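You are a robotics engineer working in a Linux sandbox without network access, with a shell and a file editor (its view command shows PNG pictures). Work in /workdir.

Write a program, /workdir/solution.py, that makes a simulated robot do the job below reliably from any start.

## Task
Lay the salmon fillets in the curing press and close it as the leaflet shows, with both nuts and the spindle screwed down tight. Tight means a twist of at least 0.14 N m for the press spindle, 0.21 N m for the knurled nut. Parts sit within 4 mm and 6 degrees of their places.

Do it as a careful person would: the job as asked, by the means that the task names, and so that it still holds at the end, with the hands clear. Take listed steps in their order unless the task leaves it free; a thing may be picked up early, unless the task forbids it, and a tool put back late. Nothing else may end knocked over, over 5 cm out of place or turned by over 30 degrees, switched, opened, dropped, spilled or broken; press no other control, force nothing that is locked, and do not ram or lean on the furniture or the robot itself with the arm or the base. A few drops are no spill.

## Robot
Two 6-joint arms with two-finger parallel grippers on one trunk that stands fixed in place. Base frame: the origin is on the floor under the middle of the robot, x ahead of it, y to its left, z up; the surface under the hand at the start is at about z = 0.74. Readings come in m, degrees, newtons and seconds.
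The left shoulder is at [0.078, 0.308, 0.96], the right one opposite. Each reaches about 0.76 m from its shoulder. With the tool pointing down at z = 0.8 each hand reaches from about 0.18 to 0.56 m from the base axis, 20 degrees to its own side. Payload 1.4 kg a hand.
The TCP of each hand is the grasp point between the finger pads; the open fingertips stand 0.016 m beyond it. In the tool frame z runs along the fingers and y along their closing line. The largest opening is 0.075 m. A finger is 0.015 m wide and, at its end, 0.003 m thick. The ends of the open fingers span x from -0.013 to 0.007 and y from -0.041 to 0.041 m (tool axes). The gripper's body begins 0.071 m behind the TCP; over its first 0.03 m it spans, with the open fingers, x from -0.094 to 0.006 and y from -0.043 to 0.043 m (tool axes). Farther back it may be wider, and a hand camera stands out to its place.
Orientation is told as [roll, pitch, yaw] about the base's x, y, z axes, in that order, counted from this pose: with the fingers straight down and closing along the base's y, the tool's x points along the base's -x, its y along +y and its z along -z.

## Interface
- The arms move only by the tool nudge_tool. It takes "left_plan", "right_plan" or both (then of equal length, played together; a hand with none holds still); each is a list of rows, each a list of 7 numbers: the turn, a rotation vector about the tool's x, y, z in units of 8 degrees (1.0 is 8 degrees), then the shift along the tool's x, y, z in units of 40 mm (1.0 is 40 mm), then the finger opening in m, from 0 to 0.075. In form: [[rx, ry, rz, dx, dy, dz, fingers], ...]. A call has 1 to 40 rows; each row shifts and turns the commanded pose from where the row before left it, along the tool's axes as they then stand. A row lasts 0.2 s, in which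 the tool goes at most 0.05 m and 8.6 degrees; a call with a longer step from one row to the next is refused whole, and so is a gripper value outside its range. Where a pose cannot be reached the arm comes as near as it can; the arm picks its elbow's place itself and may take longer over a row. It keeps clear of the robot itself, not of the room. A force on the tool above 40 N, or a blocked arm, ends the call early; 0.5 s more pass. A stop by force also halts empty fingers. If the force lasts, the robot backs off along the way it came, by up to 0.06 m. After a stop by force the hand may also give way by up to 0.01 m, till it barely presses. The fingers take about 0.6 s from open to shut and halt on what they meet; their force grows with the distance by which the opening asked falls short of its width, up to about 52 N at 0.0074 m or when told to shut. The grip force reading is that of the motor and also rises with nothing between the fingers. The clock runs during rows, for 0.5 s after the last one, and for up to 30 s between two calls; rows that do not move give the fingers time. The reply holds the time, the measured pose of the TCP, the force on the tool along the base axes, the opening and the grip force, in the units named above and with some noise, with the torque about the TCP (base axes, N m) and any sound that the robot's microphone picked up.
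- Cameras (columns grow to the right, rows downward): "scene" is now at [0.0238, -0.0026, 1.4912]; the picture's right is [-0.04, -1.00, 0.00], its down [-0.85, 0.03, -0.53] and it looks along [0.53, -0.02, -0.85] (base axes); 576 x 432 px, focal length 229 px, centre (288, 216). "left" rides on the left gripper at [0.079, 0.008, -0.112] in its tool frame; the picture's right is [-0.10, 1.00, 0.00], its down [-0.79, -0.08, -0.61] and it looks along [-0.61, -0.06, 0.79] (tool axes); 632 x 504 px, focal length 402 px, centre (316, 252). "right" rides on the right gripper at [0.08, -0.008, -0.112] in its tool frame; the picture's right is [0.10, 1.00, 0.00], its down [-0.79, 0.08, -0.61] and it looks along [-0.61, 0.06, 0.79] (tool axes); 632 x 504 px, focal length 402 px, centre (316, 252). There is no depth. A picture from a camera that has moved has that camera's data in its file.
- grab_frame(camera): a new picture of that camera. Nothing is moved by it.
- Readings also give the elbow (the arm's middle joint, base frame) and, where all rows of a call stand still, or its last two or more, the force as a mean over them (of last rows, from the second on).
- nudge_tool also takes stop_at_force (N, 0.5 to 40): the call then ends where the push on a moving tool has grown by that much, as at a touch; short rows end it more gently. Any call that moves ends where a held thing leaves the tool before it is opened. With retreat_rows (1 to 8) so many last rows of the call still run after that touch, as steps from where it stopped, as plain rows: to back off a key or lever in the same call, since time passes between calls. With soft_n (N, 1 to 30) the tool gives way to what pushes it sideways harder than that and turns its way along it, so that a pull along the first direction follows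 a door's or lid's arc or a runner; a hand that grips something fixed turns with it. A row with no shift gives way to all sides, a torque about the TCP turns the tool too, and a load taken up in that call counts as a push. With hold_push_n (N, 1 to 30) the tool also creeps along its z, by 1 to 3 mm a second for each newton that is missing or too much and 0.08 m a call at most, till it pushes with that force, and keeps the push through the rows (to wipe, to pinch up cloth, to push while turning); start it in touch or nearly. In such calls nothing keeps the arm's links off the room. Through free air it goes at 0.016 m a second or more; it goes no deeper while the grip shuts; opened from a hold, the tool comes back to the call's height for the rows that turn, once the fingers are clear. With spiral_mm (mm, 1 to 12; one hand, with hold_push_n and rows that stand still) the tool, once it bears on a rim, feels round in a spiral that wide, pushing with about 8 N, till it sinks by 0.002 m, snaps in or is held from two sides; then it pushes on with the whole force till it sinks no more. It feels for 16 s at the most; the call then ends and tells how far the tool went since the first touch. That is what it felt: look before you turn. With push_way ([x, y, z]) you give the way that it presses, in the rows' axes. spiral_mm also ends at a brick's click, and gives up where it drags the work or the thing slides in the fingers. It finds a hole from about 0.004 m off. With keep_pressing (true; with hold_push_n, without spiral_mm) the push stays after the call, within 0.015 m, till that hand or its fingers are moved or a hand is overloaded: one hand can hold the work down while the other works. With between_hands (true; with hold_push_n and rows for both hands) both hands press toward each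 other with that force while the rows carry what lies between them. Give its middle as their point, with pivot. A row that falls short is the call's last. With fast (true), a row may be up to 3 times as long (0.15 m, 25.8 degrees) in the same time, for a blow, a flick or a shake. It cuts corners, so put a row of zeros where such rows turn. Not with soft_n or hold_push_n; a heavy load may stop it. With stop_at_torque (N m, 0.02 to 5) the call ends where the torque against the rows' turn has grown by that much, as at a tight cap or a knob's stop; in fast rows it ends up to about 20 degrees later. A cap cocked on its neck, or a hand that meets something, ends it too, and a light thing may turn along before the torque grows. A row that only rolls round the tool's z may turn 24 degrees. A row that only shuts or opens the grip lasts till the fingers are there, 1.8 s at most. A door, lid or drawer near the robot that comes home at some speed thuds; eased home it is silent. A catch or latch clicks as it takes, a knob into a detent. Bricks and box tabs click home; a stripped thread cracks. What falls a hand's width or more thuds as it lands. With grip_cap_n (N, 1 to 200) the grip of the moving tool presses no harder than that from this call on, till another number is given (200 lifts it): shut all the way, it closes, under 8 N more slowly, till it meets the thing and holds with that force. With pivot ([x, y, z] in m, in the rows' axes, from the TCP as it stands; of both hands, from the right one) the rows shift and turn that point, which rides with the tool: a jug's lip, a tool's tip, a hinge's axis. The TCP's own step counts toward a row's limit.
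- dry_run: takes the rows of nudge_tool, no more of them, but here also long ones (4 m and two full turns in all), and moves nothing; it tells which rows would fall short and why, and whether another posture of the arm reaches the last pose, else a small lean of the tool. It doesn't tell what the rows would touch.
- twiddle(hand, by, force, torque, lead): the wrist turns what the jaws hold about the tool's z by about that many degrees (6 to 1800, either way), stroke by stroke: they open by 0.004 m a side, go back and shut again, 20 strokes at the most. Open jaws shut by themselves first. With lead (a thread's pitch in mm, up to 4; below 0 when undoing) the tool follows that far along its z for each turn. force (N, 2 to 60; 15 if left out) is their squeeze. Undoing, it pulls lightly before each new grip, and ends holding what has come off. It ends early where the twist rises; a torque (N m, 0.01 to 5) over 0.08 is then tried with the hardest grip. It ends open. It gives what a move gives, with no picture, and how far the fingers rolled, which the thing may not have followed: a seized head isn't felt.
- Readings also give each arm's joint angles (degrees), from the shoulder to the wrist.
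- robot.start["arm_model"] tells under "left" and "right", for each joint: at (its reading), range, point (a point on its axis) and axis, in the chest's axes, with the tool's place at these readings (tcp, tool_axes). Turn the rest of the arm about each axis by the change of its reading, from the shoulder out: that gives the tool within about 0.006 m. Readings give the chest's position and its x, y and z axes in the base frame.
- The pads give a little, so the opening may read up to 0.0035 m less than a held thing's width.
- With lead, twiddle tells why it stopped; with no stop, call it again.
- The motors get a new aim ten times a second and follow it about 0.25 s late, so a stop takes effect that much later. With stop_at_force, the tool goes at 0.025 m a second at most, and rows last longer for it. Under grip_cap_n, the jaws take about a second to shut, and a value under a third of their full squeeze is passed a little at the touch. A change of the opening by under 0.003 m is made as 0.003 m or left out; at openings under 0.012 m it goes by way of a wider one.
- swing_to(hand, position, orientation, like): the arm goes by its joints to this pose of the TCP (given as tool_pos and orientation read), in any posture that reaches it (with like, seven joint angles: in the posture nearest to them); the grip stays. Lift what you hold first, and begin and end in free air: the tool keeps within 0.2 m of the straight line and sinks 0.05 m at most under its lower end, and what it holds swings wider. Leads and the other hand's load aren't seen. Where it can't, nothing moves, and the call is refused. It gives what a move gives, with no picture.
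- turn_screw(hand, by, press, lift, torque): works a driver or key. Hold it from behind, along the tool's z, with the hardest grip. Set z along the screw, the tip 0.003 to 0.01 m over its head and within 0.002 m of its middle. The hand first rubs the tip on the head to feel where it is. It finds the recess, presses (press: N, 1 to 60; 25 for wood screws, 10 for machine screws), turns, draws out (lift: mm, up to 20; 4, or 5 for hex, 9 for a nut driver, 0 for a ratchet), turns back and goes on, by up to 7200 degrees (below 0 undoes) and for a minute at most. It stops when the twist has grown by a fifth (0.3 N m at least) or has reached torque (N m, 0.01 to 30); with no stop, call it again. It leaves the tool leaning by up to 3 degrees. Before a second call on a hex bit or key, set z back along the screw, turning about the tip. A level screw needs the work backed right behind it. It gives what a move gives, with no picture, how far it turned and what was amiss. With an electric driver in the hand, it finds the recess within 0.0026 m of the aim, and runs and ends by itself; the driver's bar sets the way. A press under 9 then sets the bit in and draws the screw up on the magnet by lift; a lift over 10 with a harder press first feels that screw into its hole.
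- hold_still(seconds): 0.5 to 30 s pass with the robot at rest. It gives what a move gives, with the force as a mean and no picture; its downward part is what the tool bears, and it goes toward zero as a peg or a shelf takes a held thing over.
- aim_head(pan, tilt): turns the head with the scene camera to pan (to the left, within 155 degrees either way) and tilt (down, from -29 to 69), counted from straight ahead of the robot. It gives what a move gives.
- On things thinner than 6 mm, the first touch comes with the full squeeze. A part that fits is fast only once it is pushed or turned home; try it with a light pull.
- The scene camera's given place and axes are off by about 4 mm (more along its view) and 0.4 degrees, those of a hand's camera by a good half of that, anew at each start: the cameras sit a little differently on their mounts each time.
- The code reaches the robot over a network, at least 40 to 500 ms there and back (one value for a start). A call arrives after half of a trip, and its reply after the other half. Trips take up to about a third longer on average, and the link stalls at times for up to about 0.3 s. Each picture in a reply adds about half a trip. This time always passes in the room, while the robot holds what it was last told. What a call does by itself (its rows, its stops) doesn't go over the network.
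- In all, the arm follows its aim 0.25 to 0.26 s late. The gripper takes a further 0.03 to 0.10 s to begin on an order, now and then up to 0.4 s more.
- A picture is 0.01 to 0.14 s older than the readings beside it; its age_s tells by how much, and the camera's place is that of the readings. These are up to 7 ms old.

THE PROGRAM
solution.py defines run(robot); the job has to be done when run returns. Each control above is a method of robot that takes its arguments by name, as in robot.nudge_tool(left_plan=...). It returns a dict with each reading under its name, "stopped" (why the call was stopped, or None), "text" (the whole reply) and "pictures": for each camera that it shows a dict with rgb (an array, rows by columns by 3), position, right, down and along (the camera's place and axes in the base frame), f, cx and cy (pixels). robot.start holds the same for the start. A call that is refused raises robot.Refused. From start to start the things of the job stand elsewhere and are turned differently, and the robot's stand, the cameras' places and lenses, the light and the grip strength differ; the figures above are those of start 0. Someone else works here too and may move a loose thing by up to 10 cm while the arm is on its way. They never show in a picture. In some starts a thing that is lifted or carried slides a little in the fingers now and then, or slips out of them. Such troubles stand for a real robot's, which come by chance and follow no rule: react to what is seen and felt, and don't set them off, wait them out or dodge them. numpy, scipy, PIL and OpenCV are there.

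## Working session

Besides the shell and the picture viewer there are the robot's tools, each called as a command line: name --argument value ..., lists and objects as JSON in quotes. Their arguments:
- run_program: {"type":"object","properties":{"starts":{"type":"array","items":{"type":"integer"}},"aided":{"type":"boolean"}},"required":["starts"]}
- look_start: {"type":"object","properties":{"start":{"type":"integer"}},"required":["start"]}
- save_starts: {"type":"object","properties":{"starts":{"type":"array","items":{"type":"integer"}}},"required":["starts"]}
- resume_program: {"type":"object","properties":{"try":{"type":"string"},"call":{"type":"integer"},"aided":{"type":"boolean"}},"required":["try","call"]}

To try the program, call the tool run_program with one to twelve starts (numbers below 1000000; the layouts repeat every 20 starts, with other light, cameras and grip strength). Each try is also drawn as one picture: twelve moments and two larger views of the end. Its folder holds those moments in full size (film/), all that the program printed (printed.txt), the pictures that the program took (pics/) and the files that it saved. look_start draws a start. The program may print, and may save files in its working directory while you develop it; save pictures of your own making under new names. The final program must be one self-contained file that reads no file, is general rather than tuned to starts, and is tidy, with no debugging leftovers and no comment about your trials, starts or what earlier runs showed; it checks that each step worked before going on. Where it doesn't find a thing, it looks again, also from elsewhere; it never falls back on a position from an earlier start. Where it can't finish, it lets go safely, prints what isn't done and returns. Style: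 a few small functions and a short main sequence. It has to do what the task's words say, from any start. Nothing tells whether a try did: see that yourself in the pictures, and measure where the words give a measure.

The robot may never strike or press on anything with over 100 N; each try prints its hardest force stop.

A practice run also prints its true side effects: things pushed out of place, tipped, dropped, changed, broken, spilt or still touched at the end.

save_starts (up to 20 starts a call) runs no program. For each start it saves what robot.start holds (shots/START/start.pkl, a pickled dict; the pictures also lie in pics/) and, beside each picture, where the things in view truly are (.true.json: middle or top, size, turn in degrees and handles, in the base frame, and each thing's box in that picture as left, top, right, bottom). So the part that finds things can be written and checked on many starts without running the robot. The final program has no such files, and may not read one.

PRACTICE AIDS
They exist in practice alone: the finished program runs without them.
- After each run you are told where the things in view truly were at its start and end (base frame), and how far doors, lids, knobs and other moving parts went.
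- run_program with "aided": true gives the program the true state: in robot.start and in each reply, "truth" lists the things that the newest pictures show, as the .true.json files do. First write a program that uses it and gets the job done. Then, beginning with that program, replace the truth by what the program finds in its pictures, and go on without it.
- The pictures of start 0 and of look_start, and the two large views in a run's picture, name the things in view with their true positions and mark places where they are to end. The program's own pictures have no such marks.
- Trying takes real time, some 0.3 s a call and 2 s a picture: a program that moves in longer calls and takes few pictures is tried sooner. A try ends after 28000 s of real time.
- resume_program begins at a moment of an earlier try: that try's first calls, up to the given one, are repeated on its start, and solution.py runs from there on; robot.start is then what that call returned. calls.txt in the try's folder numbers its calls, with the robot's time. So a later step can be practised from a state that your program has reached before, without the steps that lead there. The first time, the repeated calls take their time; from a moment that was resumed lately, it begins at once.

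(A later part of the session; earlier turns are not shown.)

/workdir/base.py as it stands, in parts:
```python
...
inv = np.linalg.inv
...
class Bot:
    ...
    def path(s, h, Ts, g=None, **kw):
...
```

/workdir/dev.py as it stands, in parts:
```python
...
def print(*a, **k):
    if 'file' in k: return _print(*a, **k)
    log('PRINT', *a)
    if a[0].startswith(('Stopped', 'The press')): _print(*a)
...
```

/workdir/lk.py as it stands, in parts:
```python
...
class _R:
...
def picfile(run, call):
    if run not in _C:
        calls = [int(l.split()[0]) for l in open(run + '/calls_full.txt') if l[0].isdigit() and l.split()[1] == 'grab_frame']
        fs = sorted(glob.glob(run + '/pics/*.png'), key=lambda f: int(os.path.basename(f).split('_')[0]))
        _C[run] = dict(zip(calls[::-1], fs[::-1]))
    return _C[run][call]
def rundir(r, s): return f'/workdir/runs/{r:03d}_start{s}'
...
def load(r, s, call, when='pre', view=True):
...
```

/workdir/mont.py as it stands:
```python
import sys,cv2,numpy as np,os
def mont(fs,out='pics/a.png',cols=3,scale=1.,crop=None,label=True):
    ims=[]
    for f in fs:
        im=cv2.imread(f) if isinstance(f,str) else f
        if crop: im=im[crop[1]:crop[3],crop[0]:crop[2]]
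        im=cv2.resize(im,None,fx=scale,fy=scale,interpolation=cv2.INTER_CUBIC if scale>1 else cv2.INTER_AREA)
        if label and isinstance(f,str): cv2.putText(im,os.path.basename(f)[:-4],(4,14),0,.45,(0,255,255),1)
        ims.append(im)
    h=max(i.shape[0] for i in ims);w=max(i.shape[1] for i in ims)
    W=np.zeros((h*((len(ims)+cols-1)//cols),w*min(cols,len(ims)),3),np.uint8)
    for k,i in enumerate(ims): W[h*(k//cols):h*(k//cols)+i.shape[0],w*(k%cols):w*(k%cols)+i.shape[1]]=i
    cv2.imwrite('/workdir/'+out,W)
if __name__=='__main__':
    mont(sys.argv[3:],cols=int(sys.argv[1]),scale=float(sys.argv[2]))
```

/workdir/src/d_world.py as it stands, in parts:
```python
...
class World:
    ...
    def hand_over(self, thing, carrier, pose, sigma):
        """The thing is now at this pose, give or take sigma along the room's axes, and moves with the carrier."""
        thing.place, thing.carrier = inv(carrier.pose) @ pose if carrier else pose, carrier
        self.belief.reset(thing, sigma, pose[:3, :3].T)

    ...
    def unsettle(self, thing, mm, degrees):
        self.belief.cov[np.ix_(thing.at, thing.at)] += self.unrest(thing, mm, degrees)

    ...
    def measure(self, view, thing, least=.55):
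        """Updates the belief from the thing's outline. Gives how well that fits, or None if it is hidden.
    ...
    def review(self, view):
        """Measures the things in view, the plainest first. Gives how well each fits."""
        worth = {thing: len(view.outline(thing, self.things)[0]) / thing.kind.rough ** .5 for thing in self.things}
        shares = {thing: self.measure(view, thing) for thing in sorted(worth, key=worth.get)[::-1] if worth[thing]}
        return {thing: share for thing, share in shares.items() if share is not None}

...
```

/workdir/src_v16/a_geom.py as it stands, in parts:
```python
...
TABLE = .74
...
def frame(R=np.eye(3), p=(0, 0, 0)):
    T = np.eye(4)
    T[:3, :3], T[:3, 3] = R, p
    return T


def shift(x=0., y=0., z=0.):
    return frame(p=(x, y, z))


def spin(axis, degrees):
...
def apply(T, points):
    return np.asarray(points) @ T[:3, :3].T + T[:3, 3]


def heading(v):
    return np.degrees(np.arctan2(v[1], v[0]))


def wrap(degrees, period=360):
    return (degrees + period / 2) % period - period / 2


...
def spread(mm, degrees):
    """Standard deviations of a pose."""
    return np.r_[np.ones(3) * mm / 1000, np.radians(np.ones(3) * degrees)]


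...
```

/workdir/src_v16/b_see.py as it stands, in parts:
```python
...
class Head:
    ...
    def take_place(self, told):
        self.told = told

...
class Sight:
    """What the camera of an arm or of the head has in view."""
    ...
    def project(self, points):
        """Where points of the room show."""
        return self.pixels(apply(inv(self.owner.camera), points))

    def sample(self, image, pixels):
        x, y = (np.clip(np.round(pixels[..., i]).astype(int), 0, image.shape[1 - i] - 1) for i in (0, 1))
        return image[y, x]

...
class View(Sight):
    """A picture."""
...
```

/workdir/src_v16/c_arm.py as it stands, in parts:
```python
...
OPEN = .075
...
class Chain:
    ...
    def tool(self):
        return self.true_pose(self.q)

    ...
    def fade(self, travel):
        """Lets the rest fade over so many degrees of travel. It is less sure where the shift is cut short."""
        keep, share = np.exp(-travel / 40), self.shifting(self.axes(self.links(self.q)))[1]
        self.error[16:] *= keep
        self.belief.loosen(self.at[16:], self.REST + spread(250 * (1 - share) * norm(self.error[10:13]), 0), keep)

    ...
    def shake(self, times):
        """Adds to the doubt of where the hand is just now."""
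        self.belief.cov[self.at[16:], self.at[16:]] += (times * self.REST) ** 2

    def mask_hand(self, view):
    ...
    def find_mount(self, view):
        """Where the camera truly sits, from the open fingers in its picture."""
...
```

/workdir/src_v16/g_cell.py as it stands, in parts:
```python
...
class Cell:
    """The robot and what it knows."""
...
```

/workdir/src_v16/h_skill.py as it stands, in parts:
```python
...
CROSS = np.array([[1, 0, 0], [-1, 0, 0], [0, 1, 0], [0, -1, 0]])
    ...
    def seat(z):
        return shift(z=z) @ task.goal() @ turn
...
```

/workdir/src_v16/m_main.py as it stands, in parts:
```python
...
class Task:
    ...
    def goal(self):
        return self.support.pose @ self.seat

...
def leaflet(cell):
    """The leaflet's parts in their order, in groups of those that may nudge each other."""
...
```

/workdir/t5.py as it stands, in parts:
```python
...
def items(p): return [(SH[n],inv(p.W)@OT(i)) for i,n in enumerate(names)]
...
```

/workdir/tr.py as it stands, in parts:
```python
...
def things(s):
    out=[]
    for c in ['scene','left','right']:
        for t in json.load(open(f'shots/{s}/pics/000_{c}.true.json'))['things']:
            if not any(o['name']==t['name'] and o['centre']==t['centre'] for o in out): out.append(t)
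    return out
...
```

run_program --starts '[310,311,312,313,314,315,316,317,318,319]'

```text
start 310: the program ran to its end; ended at 2431 s after 1283 calls; force stops 0; side effects: none; picture: runs/048_start310/film.png
truly, at the start (base frame, m): press base middle [0.477, 0.058, 0.822], turned -86.0 degrees; curing dish middle [0.369, 0.365, 0.758], turned -86.0 degrees; drain rack middle [0.517, 0.315, 0.769], turned -90.0 degrees; salmon fillet middle [0.765, -0.238, 0.753], turned -157.0 degrees; lemon slice middle [0.328, -0.166, 0.753], turned 157.0 degrees; cucumber slice middle [0.311, -0.371, 0.753], turned -68.0 degrees; salmon fillet middle [0.362, -0.256, 0.761], turned -64.0 degrees; lemon slice middle [0.348, -0.442, 0.745], turned 91.0 degrees; cucumber slice middle [0.588, -0.438, 0.745], turned -116.0 degrees; juniper sachet middle [0.324, 0.115, 0.749], turned 109.0 degrees; press plate middle [0.509, -0.202, 0.753], turned -94.0 degrees; thrust cap middle [0.474, -0.334, 0.748], turned -60.0 degrees; press beam middle [0.602, 0.04, 0.75], turned -90.0 degrees; collar middle [0.514, 0.444, 0.744], turned -9.0 degrees; collar middle [0.606, 0.267, 0.744], turned 56.0 degrees; press spindle middle [0.462, -0.405, 0.756], turned -76.0 degrees
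truly, at the end (base frame, m): press base middle [0.477, 0.058, 0.822], turned -86.0 degrees; curing dish middle [0.478, 0.058, 0.782], turned 95.0 degrees; drain rack middle [0.479, 0.059, 0.797], turned 96.0 degrees; salmon fillet middle [0.473, 0.103, 0.789], turned -83.0 degrees; salmon fillet middle [0.482, 0.013, 0.789], turned -84.0 degrees; press plate middle [0.477, 0.058, 0.825], turned -86.0 degrees; thrust cap middle [0.477, 0.058, 0.838], turned 36.0 degrees; press beam middle [0.478, 0.059, 0.878], turned -86.0 degrees; collar middle [0.469, 0.175, 0.892], turned -12.0 degrees; press spindle middle [0.478, 0.059, 0.885], turned 63.0 degrees; knurled nut middle [0.468, 0.176, 0.905], turned -135.0 degrees; knurled nut middle [0.486, -0.059, 0.905], turned -93.0 degrees; fish board middle [0.372, -0.26, 0.744], turned -90.0 degrees; lemon peel tube middle [0.437, 0.72, 0.807], turned -90.0 degrees; cardamom tube middle [0.437, 0.775, 0.807], turned -90.0 degrees; pink pepper tube middle [0.497, 0.72, 0.807], turned -90.0 degrees
salmon fillet: the right arm was stopped: stopped in row 4 (right hand): the held thing left the tool; the commanded pose is now the measured one
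lemon slice: the left arm was stopped: stopped in row 7 (left hand): the held thing left the tool; the commanded pose is now the measured one
press plate: the press plate does not go down
The press is packed and screwed down.

start 311: the program ran to its end; ended at 3005 s after 1265 calls; force stops 0; side effects: none; picture: runs/048_start311/film.png
truly, at the start (base frame, m): press base middle [0.464, -0.065, 0.822], turned -88.0 degrees; curing dish middle [0.372, 0.235, 0.758], turned -83.0 degrees; drain rack middle [0.512, 0.184, 0.769], turned -89.0 degrees; salmon fillet middle [0.719, -0.344, 0.753], turned 94.0 degrees; lemon slice middle [0.423, -0.306, 0.753], turned 154.0 degrees; cucumber slice middle [0.652, -0.251, 0.745], turned -23.0 degrees; salmon fillet middle [0.329, -0.318, 0.761], turned -108.0 degrees; lemon slice middle [0.387, -0.536, 0.745], turned 115.0 degrees; cucumber slice middle [0.303, -0.466, 0.751], turned 6.0 degrees; juniper sachet middle [0.319, 0.008, 0.749], turned -42.0 degrees; press plate middle [0.522, -0.315, 0.753], turned -90.0 degrees; press beam middle [0.593, -0.056, 0.75], turned -94.0 degrees; collar middle [0.614, 0.245, 0.744], turned -83.0 degrees; collar middle [0.55, 0.313, 0.744], turned -156.0 degrees; press spindle middle [0.518, -0.523, 0.756], turned 110.0 degrees; knurled nut middle [0.604, 0.122, 0.748], turned -34.0 degrees
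truly, at the end (base frame, m): press base middle [0.464, -0.065, 0.822], turned -88.0 degrees; curing dish middle [0.463, -0.065, 0.782], turned -87.0 degrees; drain rack middle [0.464, -0.064, 0.797], turned -87.0 degrees; salmon fillet middle [0.463, -0.021, 0.789], turned 93.0 degrees; salmon fillet middle [0.465, -0.111, 0.789], turned -88.0 degrees; press plate middle [0.463, -0.065, 0.825], turned -89.0 degrees; thrust cap middle [0.464, -0.065, 0.838], turned -17.0 degrees; press beam middle [0.463, -0.064, 0.878], turned -88.0 degrees; collar middle [0.467, -0.182, 0.892], turned -154.0 degrees; press spindle middle [0.463, -0.064, 0.885], turned -21.0 degrees; knurled nut middle [0.46, 0.053, 0.905], turned -19.0 degrees; knurled nut middle [0.468, -0.183, 0.905], turned 119.0 degrees; fish board middle [0.372, -0.36, 0.744], turned -90.0 degrees; lemon peel tube middle [0.437, 0.62, 0.807], turned -90.0 degrees; cardamom tube middle [0.437, 0.675, 0.807], turned -90.0 degrees; pink pepper tube middle [0.497, 0.62, 0.807], turned -90.0 degrees
collar: the left arm has no clear way
The press is packed and screwed down.

start 312: the program ran to its end; ended at 2627 s after 1421 calls; force stops 0; side effects: none; picture: runs/048_start312/film.png
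truly, at the start (base frame, m): press base middle [0.529, 0.063, 0.822], turned -91.0 degrees; curing dish middle [0.418, 0.323, 0.758], turned -101.0 degrees; drain rack middle [0.578, 0.36, 0.769], turned -90.0 degrees; salmon fillet middle [0.345, -0.155, 0.76], turned 11.0 degrees; lemon slice middle [0.463, -0.188, 0.753], turned 168.0 degrees; cucumber slice middle [0.77, -0.151, 0.745], turned 20.0 degrees; salmon fillet middle [0.401, -0.268, 0.761], turned 77.0 degrees; lemon slice middle [0.397, -0.384, 0.753], turned -47.0 degrees; cucumber slice middle [0.719, -0.228, 0.745], turned 108.0 degrees; juniper sachet middle [0.351, 0.039, 0.749], turned -1.0 degrees; press plate middle [0.561, -0.198, 0.753], turned -92.0 degrees; thrust cap middle [0.547, -0.321, 0.748], turned -64.0 degrees; press beam middle [0.657, 0.032, 0.75], turned -89.0 degrees; collar middle [0.635, 0.238, 0.744], turned -106.0 degrees; press spindle middle [0.543, -0.418, 0.756], turned 36.0 degrees; knurled nut middle [0.415, 0.052, 0.748], turned -81.0 degrees
truly, at the end (base frame, m): press base middle [0.528, 0.063, 0.822], turned -91.0 degrees; curing dish middle [0.528, 0.061, 0.782], turned 89.0 degrees; drain rack middle [0.529, 0.064, 0.797], turned 89.0 degrees; salmon fillet middle [0.529, 0.017, 0.789], turned 89.0 degrees; salmon fillet middle [0.53, 0.109, 0.789], turned 90.0 degrees; press plate middle [0.529, 0.064, 0.825], turned -91.0 degrees; thrust cap middle [0.529, 0.063, 0.838], turned 9.0 degrees; press beam middle [0.529, 0.063, 0.878], turned -91.0 degrees; collar middle [0.531, 0.181, 0.892], turned -101.0 degrees; press spindle middle [0.529, 0.063, 0.885], turned 120.0 degrees; knurled nut middle [0.531, 0.181, 0.905], turned -61.0 degrees; knurled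 nut middle [0.526, -0.055, 0.905], turned -100.0 degrees; fish board middle [0.421, -0.282, 0.744], turned -87.0 degrees; lemon peel tube middle [0.487, 0.72, 0.807], turned -90.0 degrees
press beam: the press beam has moved
press beam: the press beam does not go on
The press is packed and screwed down.

start 313: the program ran to its end; ended at 2281 s after 1175 calls; force stops 0; side effects: none; picture: runs/048_start313/film.png
truly, at the start (base frame, m): press base middle [0.475, 0.05, 0.822], turned -86.0 degrees; curing dish middle [0.345, 0.331, 0.758], turned -91.0 degrees; drain rack middle [0.493, 0.335, 0.769], turned -101.0 degrees; salmon fillet middle [0.703, -0.149, 0.753], turned 121.0 degrees; lemon slice middle [0.425, -0.161, 0.753], turned 123.0 degrees; cucumber slice middle [0.41, -0.288, 0.753], turned -89.0 degrees; salmon fillet middle [0.327, -0.178, 0.761], turned -35.0 degrees; lemon slice middle [0.385, -0.432, 0.745], turned 10.0 degrees; cucumber slice middle [0.537, -0.425, 0.745], turned -38.0 degrees; juniper sachet middle [0.335, -0.008, 0.749], turned 144.0 degrees; press plate middle [0.527, -0.22, 0.753], turned -89.0 degrees; thrust cap middle [0.509, -0.336, 0.748], turned -91.0 degrees; press beam middle [0.602, 0.04, 0.75], turned -90.0 degrees; collar middle [0.51, 0.518, 0.744], turned -109.0 degrees; collar middle [0.609, 0.282, 0.744], turned -92.0 degrees; press spindle middle [0.742, -0.299, 0.756], turned 131.0 degrees
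truly, at the end (base frame, m): press base middle [0.475, 0.05, 0.822], turned -86.0 degrees; curing dish middle [0.475, 0.049, 0.782], turned 94.0 degrees; drain rack middle [0.475, 0.051, 0.797], turned 94.0 degrees; salmon fillet middle [0.472, 0.092, 0.789], turned 94.0 degrees; salmon fillet middle [0.479, 0.003, 0.789], turned -85.0 degrees; press plate middle [0.474, 0.049, 0.825], turned -86.0 degrees; thrust cap middle [0.475, 0.048, 0.838], turned -22.0 degrees; press beam middle [0.475, 0.049, 0.878], turned -85.0 degrees; collar middle [0.466, 0.168, 0.892], turned -131.0 degrees; press spindle middle [0.475, 0.049, 0.885], turned -172.0 degrees; knurled nut middle [0.484, -0.068, 0.905], turned 151.0 degrees; knurled nut middle [0.466, 0.168, 0.905], turned -36.0 degrees; lemon peel tube middle [0.437, 0.72, 0.807], turned -90.0 degrees; fish board middle [0.381, -0.244, 0.744], turned -89.0 degrees; cardamom tube middle [0.437, 0.775, 0.807], turned -90.0 degrees; pink pepper tube middle [0.497, 0.72, 0.807], turned -90.0 degrees
The press is packed and screwed down.

start 314: the program ran to its end; ended at 2385 s after 1075 calls; force stops 0; side effects: none; picture: runs/048_start314/film.png
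truly, at the start (base frame, m): press base middle [0.457, -0.01, 0.822], turned -90.0 degrees; curing dish middle [0.346, 0.247, 0.758], turned -89.0 degrees; drain rack middle [0.493, 0.267, 0.769], turned -80.0 degrees; salmon fillet middle [0.354, -0.217, 0.761], turned -89.0 degrees; lemon slice middle [0.336, -0.491, 0.745], turned 21.0 degrees; cucumber slice middle [0.392, -0.354, 0.753], turned -86.0 degrees; salmon fillet middle [0.359, -0.292, 0.761], turned -83.0 degrees; lemon slice middle [0.298, -0.372, 0.752], turned -108.0 degrees; cucumber slice middle [0.396, -0.41, 0.753], turned -46.0 degrees; juniper sachet middle [0.324, 0.0, 0.749], turned 83.0 degrees; press plate middle [0.504, -0.259, 0.753], turned -94.0 degrees; thrust cap middle [0.49, -0.447, 0.748], turned 156.0 degrees; press beam middle [0.698, -0.19, 0.75], turned -89.0 degrees; collar middle [0.536, 0.428, 0.744], turned -161.0 degrees; collar middle [0.583, 0.093, 0.744], turned -20.0 degrees; press spindle middle [0.685, -0.432, 0.756], turned 146.0 degrees
truly, at the end (base frame, m): press base middle [0.457, -0.01, 0.822], turned -90.0 degrees; curing dish middle [0.457, -0.009, 0.782], turned -90.0 degrees; drain rack middle [0.457, -0.009, 0.797], turned -90.0 degrees; salmon fillet middle [0.457, -0.055, 0.789], turned -89.0 degrees; salmon fillet middle [0.457, 0.035, 0.789], turned -89.0 degrees; press plate middle [0.456, -0.011, 0.825], turned -90.0 degrees; thrust cap middle [0.456, -0.01, 0.838], turned -126.0 degrees; press beam middle [0.456, -0.011, 0.878], turned -90.0 degrees; collar middle [0.457, 0.108, 0.892], turned -173.0 degrees; press spindle middle [0.456, -0.011, 0.885], turned -107.0 degrees; knurled nut middle [0.457, 0.108, 0.905], turned -50.0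 degrees; knurled nut middle [0.456, -0.128, 0.905], turned 13.0 degrees; fish board middle [0.36, -0.312, 0.744], turned -86.0 degrees; lemon peel tube middle [0.437, 0.67, 0.807], turned -90.0 degrees; cardamom tube middle [0.437, 0.725, 0.807], turned -90.0 degrees; pink pepper tube middle [0.497, 0.67, 0.807], turned -90.0 degrees
press beam: the press beam has moved
press spindle: the press spindle has moved
The press is packed and screwed down.

start 315: the program ran to its end; ended at 2353 s after 1200 calls; force stops 0; side effects: none; picture: runs/048_start315/film.png
truly, at the start (base frame, m): press base middle [0.469, -0.001, 0.822], turned -91.0 degrees; curing dish middle [0.379, 0.283, 0.758], turned -88.0 degrees; drain rack middle [0.571, 0.398, 0.769], turned 91.0 degrees; salmon fillet middle [0.384, -0.41, 0.761], turned 83.0 degrees; lemon slice middle [0.435, -0.486, 0.745], turned -73.0 degrees; cucumber slice middle [0.509, -0.432, 0.745], turned 112.0 degrees; salmon fillet middle [0.364, -0.281, 0.761], turned -90.0 degrees; lemon slice middle [0.365, -0.488, 0.745], turned 152.0 degrees; cucumber slice middle [0.48, -0.326, 0.745], turned -49.0 degrees; juniper sachet middle [0.321, 0.091, 0.749], turned 153.0 degrees; press plate middle [0.633, -0.244, 0.753], turned -4.0 degrees; thrust cap middle [0.72, -0.381, 0.748], turned -135.0 degrees; press beam middle [0.593, -0.011, 0.75], turned -92.0 degrees; collar middle [0.534, 0.209, 0.744], turned 180.0 degrees; collar middle [0.516, 0.276, 0.744], turned -69.0 degrees; press spindle middle [0.482, -0.211, 0.756], turned 117.0 degrees
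truly, at the end (base frame, m): press base middle [0.469, -0.001, 0.822], turned -91.0 degrees; curing dish middle [0.469, 0.001, 0.782], turned -91.0 degrees; drain rack middle [0.47, 0.001, 0.797], turned -91.0 degrees; salmon fillet middle [0.47, 0.046, 0.789], turned 89.0 degrees; salmon fillet middle [0.467, -0.046, 0.789], turned -90.0 degrees; press plate middle [0.469, 0.0, 0.825], turned 90.0 degrees; thrust cap middle [0.468, -0.001, 0.838], turned -73.0 degrees; press beam middle [0.469, 0.0, 0.878], turned -91.0 degrees; collar middle [0.471, 0.117, 0.892], turned -62.0 degrees; press spindle middle [0.469, 0.0, 0.885], turned 115.0 degrees; knurled nut middle [0.467, -0.118, 0.905], turned 31.0 degrees; knurled nut middle [0.471, 0.117, 0.905], turned -55.0 degrees; fish board middle [0.363, -0.301, 0.744], turned -93.0 degrees; lemon peel tube middle [0.437, 0.67, 0.807], turned -90.0 degrees; cardamom tube middle [0.437, 0.725, 0.807], turned -90.0 degrees; pink pepper tube middle [0.497, 0.67, 0.807], turned -90.0 degrees
cucumber slice: the right arm cannot reach that far
press spindle: the press spindle is not where it was
The press is packed and screwed down.

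start 316: the program ran to its end; ended at 2879 s after 1291 calls; force stops 0; side effects: none; picture: runs/048_start316/film.png
truly, at the start (base frame, m): press base middle [0.472, 0.063, 0.822], turned -93.0 degrees; curing dish middle [0.378, 0.365, 0.758], turned -82.0 degrees; drain rack middle [0.517, 0.315, 0.769], turned -90.0 degrees; salmon fillet middle [0.293, -0.144, 0.758], turned -8.0 degrees; lemon slice middle [0.493, -0.35, 0.745], turned -120.0 degrees; cucumber slice middle [0.294, -0.36, 0.749], turned -32.0 degrees; salmon fillet middle [0.375, -0.269, 0.761], turned -10.0 degrees; lemon slice middle [0.442, -0.445, 0.745], turned 176.0 degrees; cucumber slice middle [0.735, -0.316, 0.745], turned -6.0 degrees; juniper sachet middle [0.329, 0.08, 0.749], turned 41.0 degrees; press plate middle [0.508, -0.198, 0.753], turned -95.0 degrees; thrust cap middle [0.701, -0.165, 0.748], turned 154.0 degrees; press beam middle [0.6, 0.04, 0.75], turned -91.0 degrees; collar middle [0.541, 0.451, 0.744], turned -120.0 degrees; collar middle [0.611, 0.237, 0.744], turned -85.0 degrees; press spindle middle [0.714, -0.013, 0.756], turned 137.0 degrees
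truly, at the end (base frame, m): press base middle [0.47, 0.063, 0.822], turned -92.0 degrees; curing dish middle [0.469, 0.062, 0.782], turned 87.0 degrees; drain rack middle [0.47, 0.064, 0.797], turned 88.0 degrees; salmon fillet middle [0.468, 0.017, 0.789], turned 88.0 degrees; salmon fillet middle [0.472, 0.108, 0.789], turned 87.0 degrees; press plate middle [0.468, 0.062, 0.825], turned -93.0 degrees; thrust cap middle [0.468, 0.061, 0.838], turned -153.0 degrees; press beam middle [0.47, 0.063, 0.878], turned -92.0 degrees; collar middle [0.475, 0.181, 0.892], turned -160.0 degrees; press spindle middle [0.47, 0.063, 0.885], turned 148.0 degrees; knurled nut middle [0.475, 0.181, 0.905], turned 125.0 degrees; knurled nut middle [0.465, -0.055, 0.905], turned 22.0 degrees; fish board middle [0.372, -0.26, 0.744], turned -90.0 degrees; lemon peel tube middle [0.437, 0.72, 0.807], turned -90.0 degrees; cardamom tube middle [0.437, 0.775, 0.807], turned -90.0 degrees; pink pepper tube middle [0.497, 0.72, 0.807], turned -90.0 degrees
cucumber slice: the right arm was stopped: a row fell short
cucumber slice: the right arm was stopped: stopped in row 7 (right hand): the held thing left the tool; the commanded pose is now the measured one
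press spindle: the press spindle is not in the hand as it should be
press spindle: the press spindle has moved
press spindle: the press spindle has moved
The press is packed and screwed down.

start 317: the program ran to its end; ended at 2769 s after 1237 calls; force stops 0; side effects: none; picture: runs/048_start317/film.png
truly, at the start (base frame, m): press base middle [0.491, -0.016, 0.822], turned -91.0 degrees; curing dish middle [0.419, 0.326, 0.758], turned 78.0 degrees; drain rack middle [0.567, 0.265, 0.769], turned -90.0 degrees; salmon fillet middle [0.418, -0.228, 0.761], turned -92.0 degrees; lemon slice middle [0.498, -0.498, 0.745], turned 158.0 degrees; cucumber slice middle [0.352, -0.379, 0.751], turned 152.0 degrees; salmon fillet middle [0.42, -0.303, 0.761], turned -86.0 degrees; lemon slice middle [0.355, -0.461, 0.75], turned 158.0 degrees; cucumber slice middle [0.451, -0.423, 0.753], turned -49.0 degrees; juniper sachet middle [0.371, 0.162, 0.749], turned -97.0 degrees; press plate middle [0.566, -0.26, 0.753], turned -85.0 degrees; thrust cap middle [0.769, -0.249, 0.748], turned 98.0 degrees; press beam middle [0.658, 0.019, 0.75], turned -90.0 degrees; collar middle [0.468, 0.177, 0.744], turned 129.0 degrees; collar middle [0.657, 0.249, 0.744], turned -21.0 degrees; knurled nut middle [0.37, 0.05, 0.748], turned -145.0 degrees
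truly, at the end (base frame, m): press base middle [0.492, -0.016, 0.822], turned -91.0 degrees; curing dish middle [0.492, -0.016, 0.782], turned -90.0 degrees; drain rack middle [0.491, -0.016, 0.797], turned -91.0 degrees; salmon fillet middle [0.492, 0.028, 0.789], turned -90.0 degrees; press plate middle [0.491, -0.017, 0.825], turned -91.0 degrees; thrust cap middle [0.491, -0.017, 0.838], turned 123.0 degrees; press beam middle [0.491, -0.015, 0.878], turned -90.0 degrees; collar middle [0.492, 0.102, 0.892], turned -147.0 degrees; collar middle [0.491, -0.134, 0.892], turned -60.0 degrees; press spindle middle [0.491, -0.015, 0.885], turned 0.0 degrees; knurled nut middle [0.493, 0.102, 0.905], turned -117.0 degrees; knurled nut middle [0.49, -0.134, 0.905], turned 115.0 degrees; fish board middle [0.42, -0.323, 0.744], turned -89.0 degrees; lemon peel tube middle [0.487, 0.67, 0.807], turned -90.0 degrees; cardamom tube middle [0.487, 0.725, 0.807], turned -90.0 degrees; pink pepper tube middle [0.547, 0.67, 0.807], turned -90.0 degrees
drain rack: the fingers have missed the drain rack
drain rack: the drain rack has moved
salmon fillet: the right arm was stopped: stopped in row 1 (right hand): the held thing left the tool; the commanded pose is now the measured one
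collar: the left arm was stopped: stopped in row 7 (left hand): the held thing left the tool; the commanded pose is now the measured one
collar: the collar has moved
The press is packed and screwed down.

start 318: the program ran to its end; ended at 2132 s after 1105 calls; force stops 0; side effects: none; picture: runs/048_start318/film.png
truly, at the start (base frame, m): press base middle [0.457, -0.06, 0.822], turned -90.0 degrees; curing dish middle [0.384, 0.187, 0.758], turned 91.0 degrees; drain rack middle [0.517, 0.215, 0.769], turned -90.0 degrees; salmon fillet middle [0.386, -0.252, 0.761], turned -92.0 degrees; lemon slice middle [0.311, -0.557, 0.745], turned 99.0 degrees; cucumber slice middle [0.535, -0.54, 0.745], turned -65.0 degrees; salmon fillet middle [0.387, -0.327, 0.761], turned -86.0 degrees; lemon slice middle [0.357, -0.421, 0.753], turned 98.0 degrees; cucumber slice middle [0.447, -0.541, 0.745], turned -161.0 degrees; juniper sachet middle [0.339, -0.106, 0.749], turned 15.0 degrees; press plate middle [0.522, -0.315, 0.753], turned -90.0 degrees; thrust cap middle [0.697, -0.256, 0.748], turned -13.0 degrees; press beam middle [0.569, -0.023, 0.75], turned -89.0 degrees; collar middle [0.287, 0.229, 0.744], turned 101.0 degrees; collar middle [0.593, 0.354, 0.744], turned -70.0 degrees; press spindle middle [0.766, -0.122, 0.756], turned 4.0 degrees
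truly, at the end (base frame, m): press base middle [0.456, -0.06, 0.822], turned -90.0 degrees; curing dish middle [0.455, -0.06, 0.782], turned 90.0 degrees; drain rack middle [0.457, -0.06, 0.797], turned -90.0 degrees; salmon fillet middle [0.456, -0.104, 0.789], turned -91.0 degrees; salmon fillet middle [0.455, -0.014, 0.789], turned -89.0 degrees; press plate middle [0.455, -0.061, 0.825], turned -90.0 degrees; thrust cap middle [0.455, -0.062, 0.838], turned 21.0 degrees; press beam middle [0.456, -0.06, 0.878], turned -90.0 degrees; collar middle [0.456, -0.179, 0.892], turned 14.0 degrees; collar middle [0.456, 0.057, 0.892], turned -138.0 degrees; press spindle middle [0.456, -0.06, 0.885], turned 60.0 degrees; knurled nut middle [0.456, 0.058, 0.905], turned 133.0 degrees; knurled nut middle [0.456, -0.178, 0.905], turned -113.0 degrees; lemon peel tube middle [0.437, 0.62, 0.807], turned -90.0 degrees; fish board middle [0.387, -0.347, 0.744], turned -89.0 degrees; cardamom tube middle [0.437, 0.675, 0.807], turned -90.0 degrees
press spindle: the press spindle has moved
The press is packed and screwed down.

start 319: the program ran to its end; ended at 2330 s after 1231 calls; force stops 0; side effects: none; picture: runs/048_start319/film.png
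truly, at the start (base frame, m): press base middle [0.49, -0.014, 0.822], turned -89.0 degrees; curing dish middle [0.357, 0.286, 0.758], turned -88.0 degrees; drain rack middle [0.516, 0.307, 0.769], turned -91.0 degrees; salmon fillet middle [0.372, -0.215, 0.761], turned -93.0 degrees; lemon slice middle [0.3, -0.356, 0.75], turned -165.0 degrees; cucumber slice middle [0.313, -0.494, 0.745], turned -13.0 degrees; salmon fillet middle [0.407, -0.394, 0.761], turned -40.0 degrees; lemon slice middle [0.506, -0.455, 0.745], turned -46.0 degrees; cucumber slice middle [0.756, -0.367, 0.745], turned 90.0 degrees; juniper sachet middle [0.351, -0.083, 0.749], turned -2.0 degrees; press plate middle [0.522, -0.265, 0.753], turned -90.0 degrees; thrust cap middle [0.437, -0.496, 0.748], turned -69.0 degrees; press beam middle [0.602, -0.01, 0.75], turned -90.0 degrees; collar middle [0.612, 0.38, 0.744], turned 136.0 degrees; collar middle [0.317, 0.027, 0.744], turned -32.0 degrees; press spindle middle [0.611, -0.484, 0.756], turned -81.0 degrees
truly, at the end (base frame, m): press base middle [0.49, -0.014, 0.822], turned -89.0 degrees; curing dish middle [0.489, -0.014, 0.782], turned -89.0 degrees; drain rack middle [0.49, -0.012, 0.797], turned -89.0 degrees; salmon fillet middle [0.491, -0.06, 0.789], turned -90.0 degrees; salmon fillet middle [0.489, 0.032, 0.789], turned -89.0 degrees; press plate middle [0.489, -0.015, 0.825], turned -89.0 degrees; thrust cap middle [0.489, -0.014, 0.838], turned 35.0 degrees; press beam middle [0.49, -0.014, 0.878], turned -89.0 degrees; collar middle [0.487, 0.104, 0.892], turned 104.0 degrees; collar middle [0.491, -0.132, 0.892], turned -60.0 degrees; press spindle middle [0.49, -0.014, 0.885], turned -164.0 degrees; knurled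 nut middle [0.488, 0.104, 0.905], turned -68.0 degrees; knurled nut middle [0.492, -0.132, 0.905], turned 13.0 degrees; fish board middle [0.372, -0.31, 0.744], turned -90.0 degrees; lemon peel tube middle [0.437, 0.67, 0.807], turned -90.0 degrees; cardamom tube middle [0.437, 0.725, 0.807], turned -90.0 degrees
lemon slice: there is no room at the lemon slice
The press is packed and screwed down.
```

```bash
cd /workdir && rm -rf src_v16 && cp -r src src_v16 && cp solution.py solution_v16.py && ls runs/048_start313 runs/048_start313/film && ls runs/048_start313/pics | head -4 && head -c 600 runs/048_start313/calls.txt && cat pm.py audit.py
```

```text
runs/048_start313:
calls.txt
film
film.png
pics
printed.txt
solution.py

runs/048_start313/film:
00_0s.png
01_63s.png
02_117s.png
03_213s.png
04_335s.png
05_522s.png
06_761s.png
07_944s.png
08_1165s.png
09_1520s.png
10_1870s.png
11_2281s.png
000_left.json
000_left.png
000_right.json
000_right.png
1 3.3 s nudge_tool
2 3.4 s grab_frame
3 7.0 s nudge_tool
4 10.0 s nudge_tool
5 10.2 s grab_frame
6 13.8 s nudge_tool
7 15.1 s aim_head
8 15.2 s grab_frame
9 27.3 s nudge_tool
10 27.4 s grab_frame
11 27.9 s grab_frame
12 31.7 s nudge_tool
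13 31.8 s grab_frame
14 37.4 s nudge_tool
15 37.5 s grab_frame
16 42.1 s nudge_tool
17 42.2 s grab_frame
18 44.9 s nudge_tool
19 45.1 s grab_frame
20 48.7 s nudge_tool
21 53.0 s nudge_tool
22 53.1 s grab_frame
23 53.6 s grab_frame
24 57.1 s nudge_tool
25 57.2 s grab_frame
26 62.7 s nudge_tool
27 62.8 s grab_frame
28 66.5 s nudge_tool
29 66.6 s grab_frame
30 69"""pm.py RUN START cols scale name... : montage of raw pictures"""
import sys,cv2,glob
from mont import mont
r,s,cols,sc=sys.argv[1:5]; ims=[]
for a in sys.argv[5:]:
    p=a.split(':'); f=glob.glob(f'runs/{int(r):03d}_start{s}/pics/{int(p[0]):03d}_*.png')[0]; im=cv2.imread(f)
    if len(p)>1:
        x,y,w,h=map(int,p[1].split(',')); im=im[y:y+h,x:x+w]
    im=cv2.resize(im,(int(632*float(sc)),int(504*float(sc))),interpolation=cv2.INTER_AREA if float(sc)<1 else cv2.INTER_CUBIC)
    cv2.putText(im,f.split('/')[-1][:-4],(4,16),0,.55,(0,255,255),1); ims.append(im)
mont(ims,cols=int(cols))
"""audit.py RUN [start name]: true offsets (mm) of the parts from their seats at their last sighting; or one part's history"""
import sys,glob,pickle,numpy as np
SE={'curing dish':[(0,0)],'drain rack':[(0,0)],'juniper sachet':[(0,0)],'salmon fillet':[(46,0),(-46,0)],'cucumber slice':[(46,-23),(-46,23)],'lemon slice':[(46,23),(-46,-23)],'press plate':[(0,0)],'thrust cap':[(0,0)],'press beam':[(0,0)]}
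def hist(d):
    b=None
    for f in sorted(glob.glob(d+'/rec/*.pkl')):
        T=pickle.load(open(f,'rb'))['truth'] or []
        for t in T:
            if t['name']=='press base': b=t
        if not b: continue
        a=np.radians(b['yaw']); R=np.array([[np.cos(a),np.sin(a)],[-np.sin(a),np.cos(a)]])
        for t in T:
            p=R@(np.subtract(t['centre'],b['centre'])[:2])*1000
            for i,s in enumerate(SE.get(t['name'],[])):
                if np.hypot(*(p-s))<25 and t['centre'][2]<(.88 if 'beam' in t['name'] else .84): yield int(f[-8:-4]),t['name'],i,p-s,(t['yaw']-b['yaw']+45)%90-45,t['tilt'],t['centre'][2],b
r=int(sys.argv[1]) if __name__=='__main__' else 0
if not r: pass
elif len(sys.argv)>2:
    last={}
    for c,n,i,p,y,tl,z,b in hist(f'runs/{r:03d}_start{sys.argv[2]}'):
        if any(k in n for k in sys.argv[3:]):
            s=f'{p.round().astype(int)} y{y:.0f} t{tl} z{z*1000-740:.0f}'
            if last.get((n,i))!=s: last[n,i]=s; print(c,n.replace(' slice','').split()[-1][:4]+str(i),s,end='; ')
    print()
else:
    for d in sorted(glob.glob(f'runs/{r:03d}_start*'),key=lambda d:int(d.split('start')[1])):
        L={(n,i):(p,y,tl) for c,n,i,p,y,tl,z,b in hist(d)}
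        print(d.split('start')[1],' '.join(f"{n.replace(' slice','').split()[-1][:3]} {np.hypot(*L[n,i][0]):.1f}"+(f'/y{L[n,i][1]:.0f}' if abs(L[n,i][1])>3 and 'slice' not in n and 'cap' not in n else '')+(f'/t{L[n,i][2]}' if L[n,i][2]>2 else '') for n in SE for i in (0,1) if (n,i) in L))
```

View /workdir/runs/048_start313/film.png

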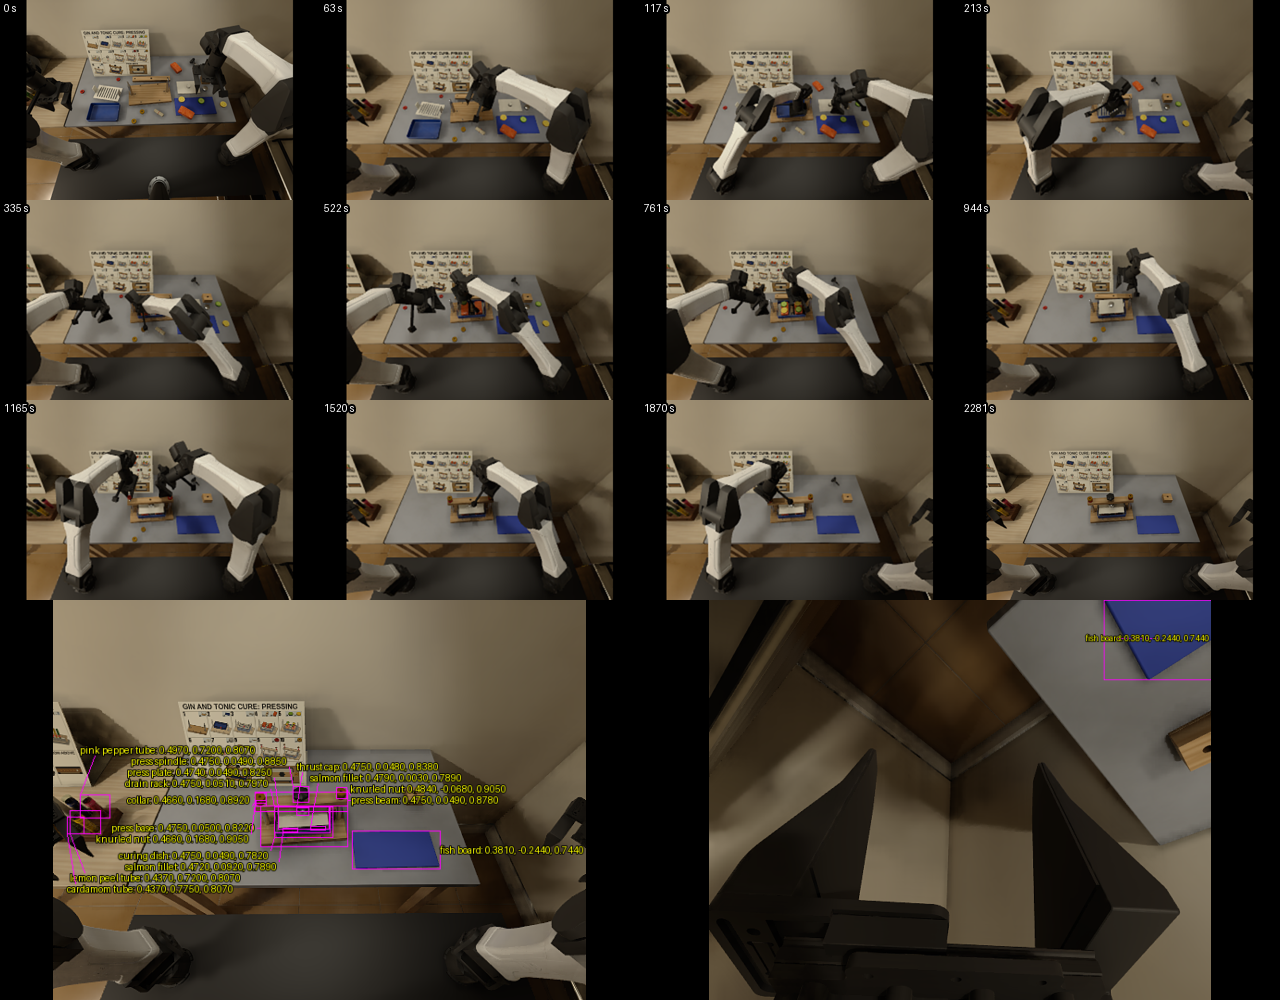

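```bash
cd /workdir && cat lib.py | head -20; cat > hid.py <<'EOF'
"""hid.py RUN start...: offsets of the hidden layers, measured from an unaided run's pictures"""
from lk import *
from lk import _R
import sys
def pic(f): return dict({k: np.array(v) if isinstance(v, list) else v for k, v in json.load(open(f[:-3] + 'json')).items()}, rgb=cv2.imread(f)[..., ::-1].copy())
r = int(sys.argv[1]); tiles = []
for s in map(int, sys.argv[2:]):
    fs = [f for f in sorted(glob.glob(rundir(r, s) + '/pics/*.png'), key=lambda f: int(os.path.basename(f).split('_')[0])) if '000_' not in f and 'scene' not in f]
    cell = Cell(_R()); w = cell.world; arms = {a.name: a for a in cell.arms}
    T = json.load(open(glob.glob(f'shots/{s % 20}/pics/*scene*.true.json')[0])); T = T['things'] if isinstance(T, dict) else T
    b = [x for x in T if x['name'] == 'press base'][0]
    w.hand_over(cell.base, None, shift(*b['centre'][:2], TABLE) @ spin('z', b['yaw']), spread(.3, .2)); w.things = [cell.base]
    def view(f):
        a = arms[f.split('_')[-1][:-4]]; q = a.q; v = View(pic(f), a); a.fade(norm(a.q - q)); a.width = OPEN; a.mask_hand(v); return a, v
    seen = collections.Counter()
    for f in fs[:14]:
        a, v = view(f)
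        if a.tool[2, 3] > 1.05 and a.tool[2, 2] > -.65 and not seen[a.name]: a.find_mount(View(pic(f), a)); continue
        if not seen[a.name]: c = w.belief.cov.copy(); w.measure(v, cell.base, .3); w.belief.cov = c
        seen[a.name] += 1; w.review(v)
    tasks = [t for g in leaflet(cell)[:3] for t in g]; free = list(cell.stock)
    for t in tasks:
        t.thing = [x for x in free if x.kind is t.kind][0]; free.remove(t.thing); w.things.append(t.thing)
    def reset():
        for t in tasks: w.hand_over(t.thing, cell.base, t.goal(), spread((2, 2, .3), (.3, .3, 2)))
    reset(); good = []
    for f in fs[60:]:
        a = arms[f.split('_')[-1][:-4]]; p = pic(f); a.take_place(frame(np.c_[p['right'], p['down'], p['along']], p['position'])); v = Sight(p, a); ok = 0
        for t in tasks[-4:]:
            u = v.project(apply(t.goal(), np.c_[.012 * CROSS[:, :2], [.01] * 4])); c = np.log(v.sample(p['rgb'], u) + 8.)
            ok += bool(v.sample(v.free, u).all() and (c[:, 2] - c[:, 1] < -.42).all() and (c[:, 0] - c[:, 1] < .3).all() and (c[:, 1] > 4).all())
            t.rg = np.median(c[:, 0] - c[:, 1])
        if ok == 4 and max(tasks[-4].rg, tasks[-1].rg) + .05 < min(tasks[-3].rg, tasks[-2].rg): good.append(f)
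    res = collections.defaultdict(list)
    for f in good[-4:]:
        a, v = view(f); reset(); a.shake(3); w.unsettle(cell.base, 1, .5); w.measure(v, cell.base); w.review(v); sh = w.review(v)
        for i, t in enumerate(tasks):
            if sh.get(t.thing, 0) > .55 and sh.get(cell.base, 0) > .6: o = inv(t.goal()) @ t.thing.pose; res[i].append([*o[:2, 3] * 1000, wrap(heading(o[:3, 0]), 180)])
    print(s, [os.path.basename(f)[:5] for f in good[-4:]], ' '.join(f"{tasks[i].kind.name.replace(' slice', '').split()[-1][:3]} {np.hypot(*np.median(x, 0)[:2]):.1f}" + (f'/{np.median(x, 0)[2]:.0f}' if tasks[i].kind.period else '') for i, x in sorted(res.items())))
    if good:
        corners = np.array([[-.11, -.075], [.11, -.075], [.11, .075], [-.11, .075]])
        H = cv2.getPerspectiveTransform(np.float32(v.project(apply(cell.base.pose, np.c_[corners, [.072] * 4]))), np.float32((corners * [1, -1] + [.11, .075]) * 1400))
        im = cv2.warpPerspective(v.rgb[..., ::-1], H, (308, 210), flags=cv2.INTER_CUBIC)
        for t in tasks[-4:]: cv2.circle(im, tuple(((t.seat[:2, 3] * [1, -1] + [.11, .075]) * 1400).round().astype(int).tolist()), 35, (255, 255, 255), 1)
        cv2.putText(im, str(s), (4, 16), 0, .55, (0, 255, 255), 1); tiles.append(im)
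from mont import mont
mont(tiles, cols=4)
EOF
time python3 hid.py 48 310 311 312 313 314 315 316 317 318 319
```

```text
import os,sys,pickle,json,glob,time
for f in sorted(glob.glob('/workdir/'+os.environ.get('SRC','src')+'/*.py')): exec(compile(open(f).read(),f,'exec'))
np.set_printoptions(precision=3,suppress=True,linewidth=170)
from mont import mont
import base as B_
def pics(run):
    L=[e for e in pickle.load(open(f'{run}/log.pkl','rb')) if e['kind']=='pic']
    for e in L: e['cam']['rgb']=cv2.imread(f"{run}/{e['file']}")[...,::-1].copy()
    return L
def truth(L):
    out=[]
    for e in L:
        for t in (e.get('truth') or []):
            if not any(o['name']==t['name'] and np.allclose(o['centre'],t['centre'],atol=.003) for o in out): out.append(t)
    return out
def top(view,z=.748,res=.002,x=(.25,.95),y=(-.65,.65)):
    Y,X=np.meshgrid(np.arange(y[1],y[0],-res),np.arange(x[1],x[0],-res))
    u=view.pixels(apply(inv(view.owner.camera),np.dstack([X,Y,0*X+z]))).astype(np.float32)
    return cv2.remap(view.rgb[...,::-1],u[...,0],u[...,1],cv2.INTER_CUBIC)
def overlay(view,things,S=1,col=(0,255,0),im=None,only=None):
310 ['520_r', '526_r'] dis 0.1/0 rac 2.1/1 fil 1.6/2 fil 1.7/1 sac 0.3/0 cuc 1.3 lem 0.7 lem 1.9 cuc 1.8
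311 ['496_r', '517_r', '521_r'] dis 0.5/0 rac 2.0/0 fil 1.6/0 fil 0.4/-0 sac 0.8/0 cuc 2.9 lem 1.9 lem 1.2 cuc 1.2
312 ['543_r', '553_r', '558_r'] dis 1.1/1 rac 1.4/0 fil 0.0/0 fil 0.4/-1 sac 0.6/-0 cuc 1.0 lem 1.7 lem 2.4 cuc 0.9
313 [] 
314 ['406_r', '409_r', '419_r'] dis 1.4/0 rac 1.1/-0 fil 1.3/0 fil 0.9/0 sac 0.2/0 cuc 2.7 lem 1.5 lem 1.4 cuc 1.2
315 ['485_r', '496_r', '498_r', '500_r'] dis 1.4/0 rac 1.8/0 fil 0.8/-0 fil 0.4/0 sac 0.6/0 cuc 0.1 lem 0.4 lem 0.6 cuc 0.7
316 [] 
317 [] 
318 ['431_r'] dis 1.2/-0 rac 1.6/-0 fil 0.2/0 fil 2.6/-1 sac 1.8/-0 cuc 0.7 lem 0.9 lem 0.1 cuc 1.0
319 ['454_r'] dis 1.8/0 rac 2.0/-0 fil 0.1/-2 fil 0.6/-2 sac 1.2/0 cuc 0.7 lem 1.7 lem 0.1 cuc 0.6
real	1m16.090s
user	1m35.633s
sys	0m1.103s
```

View /workdir/pics/a.png

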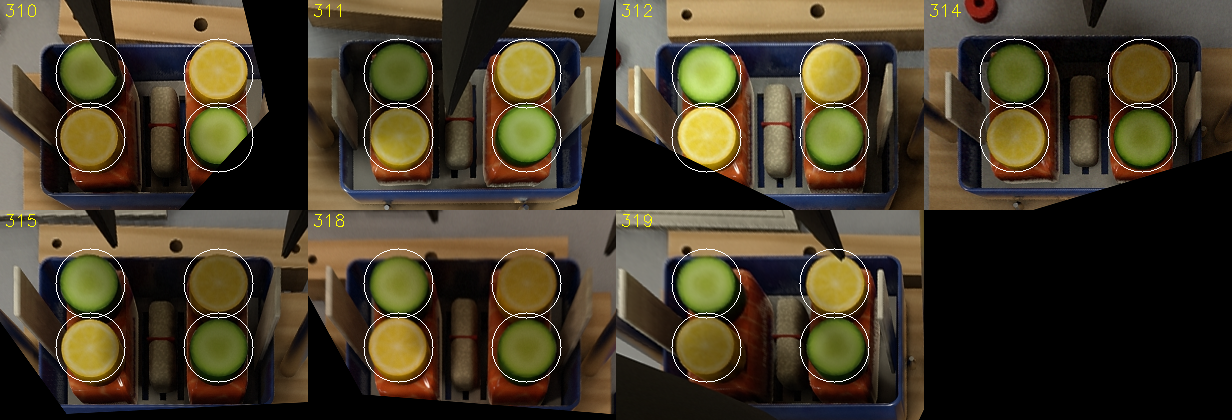

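```bash
cd /workdir && sed -i 's/\.012 \* CROSS/.003 * CROSS/; s/< -.42/< -.33/; s/c\[:, 1\] > 4)/c[:, 1] > 3.6)/; s/good\[-4:\]/good[-6:]/g' hid.py && time python3 hid.py 48 313 316 317
```

```text
313 [] 
316 ['547_r'] dis 1.7/1 rac 1.6/0 fil 0.5/-2 fil 0.8/0 sac 1.5/0 cuc 2.5 lem 1.0 cuc 0.6
317 ['481_r'] dis 2.0/1 rac 0.3/1 fil 1.4/0 fil 0.4/0 sac 1.3/-0 cuc 2.1 lem 1.2 lem 1.3 cuc 1.5
real	0m19.032s
user	0m23.833s
sys	0m0.180s
```

View /workdir/pics/a.png

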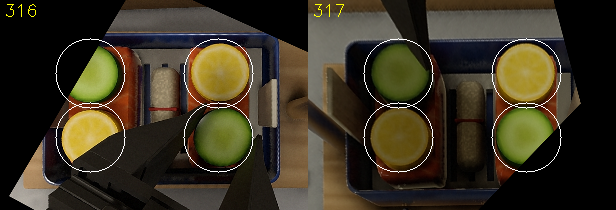

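```bash
cd /workdir && awk '$2>690 && $2<800 && /grab/ {printf "%s ", $1}' runs/048_start313/calls.txt; python3 pm.py 48 313 6 .4 $(awk '$2>700 && $2<800 && /grab/ {printf "%s ", $1}' runs/048_start313/calls.txt)
```

```text
362 364 366 370 374 377 382 386 388 389 391 392 395 396 404 406 408 410 414 Traceback (most recent call last):
  File "/workdir/pm.py", line 6, in <module>
    p=a.split(':'); f=glob.glob(f'runs/{int(r):03d}_start{s}/pics/{int(p[0]):03d}_*.png')[0]; im=cv2.imread(f)
                      ~~~~~~~~~~~~~~~~~~~~~~~~~~~~~~~~~~~~~~~~~~~~~~~~~~~~~~~~~~~~~~~~~~~^^^
IndexError: list index out of range
```

View /workdir/pics/a.png

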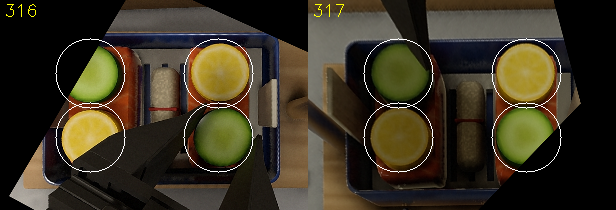

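```bash
cd /workdir && python3 pm.py 48 313 6 .36 $(ls runs/048_start313/pics/*.png | xargs -n1 basename | cut -d_ -f1 | awk '$1>=428 && $1<=478 {printf "%d ", $1}')
```

```text
(no output)
```

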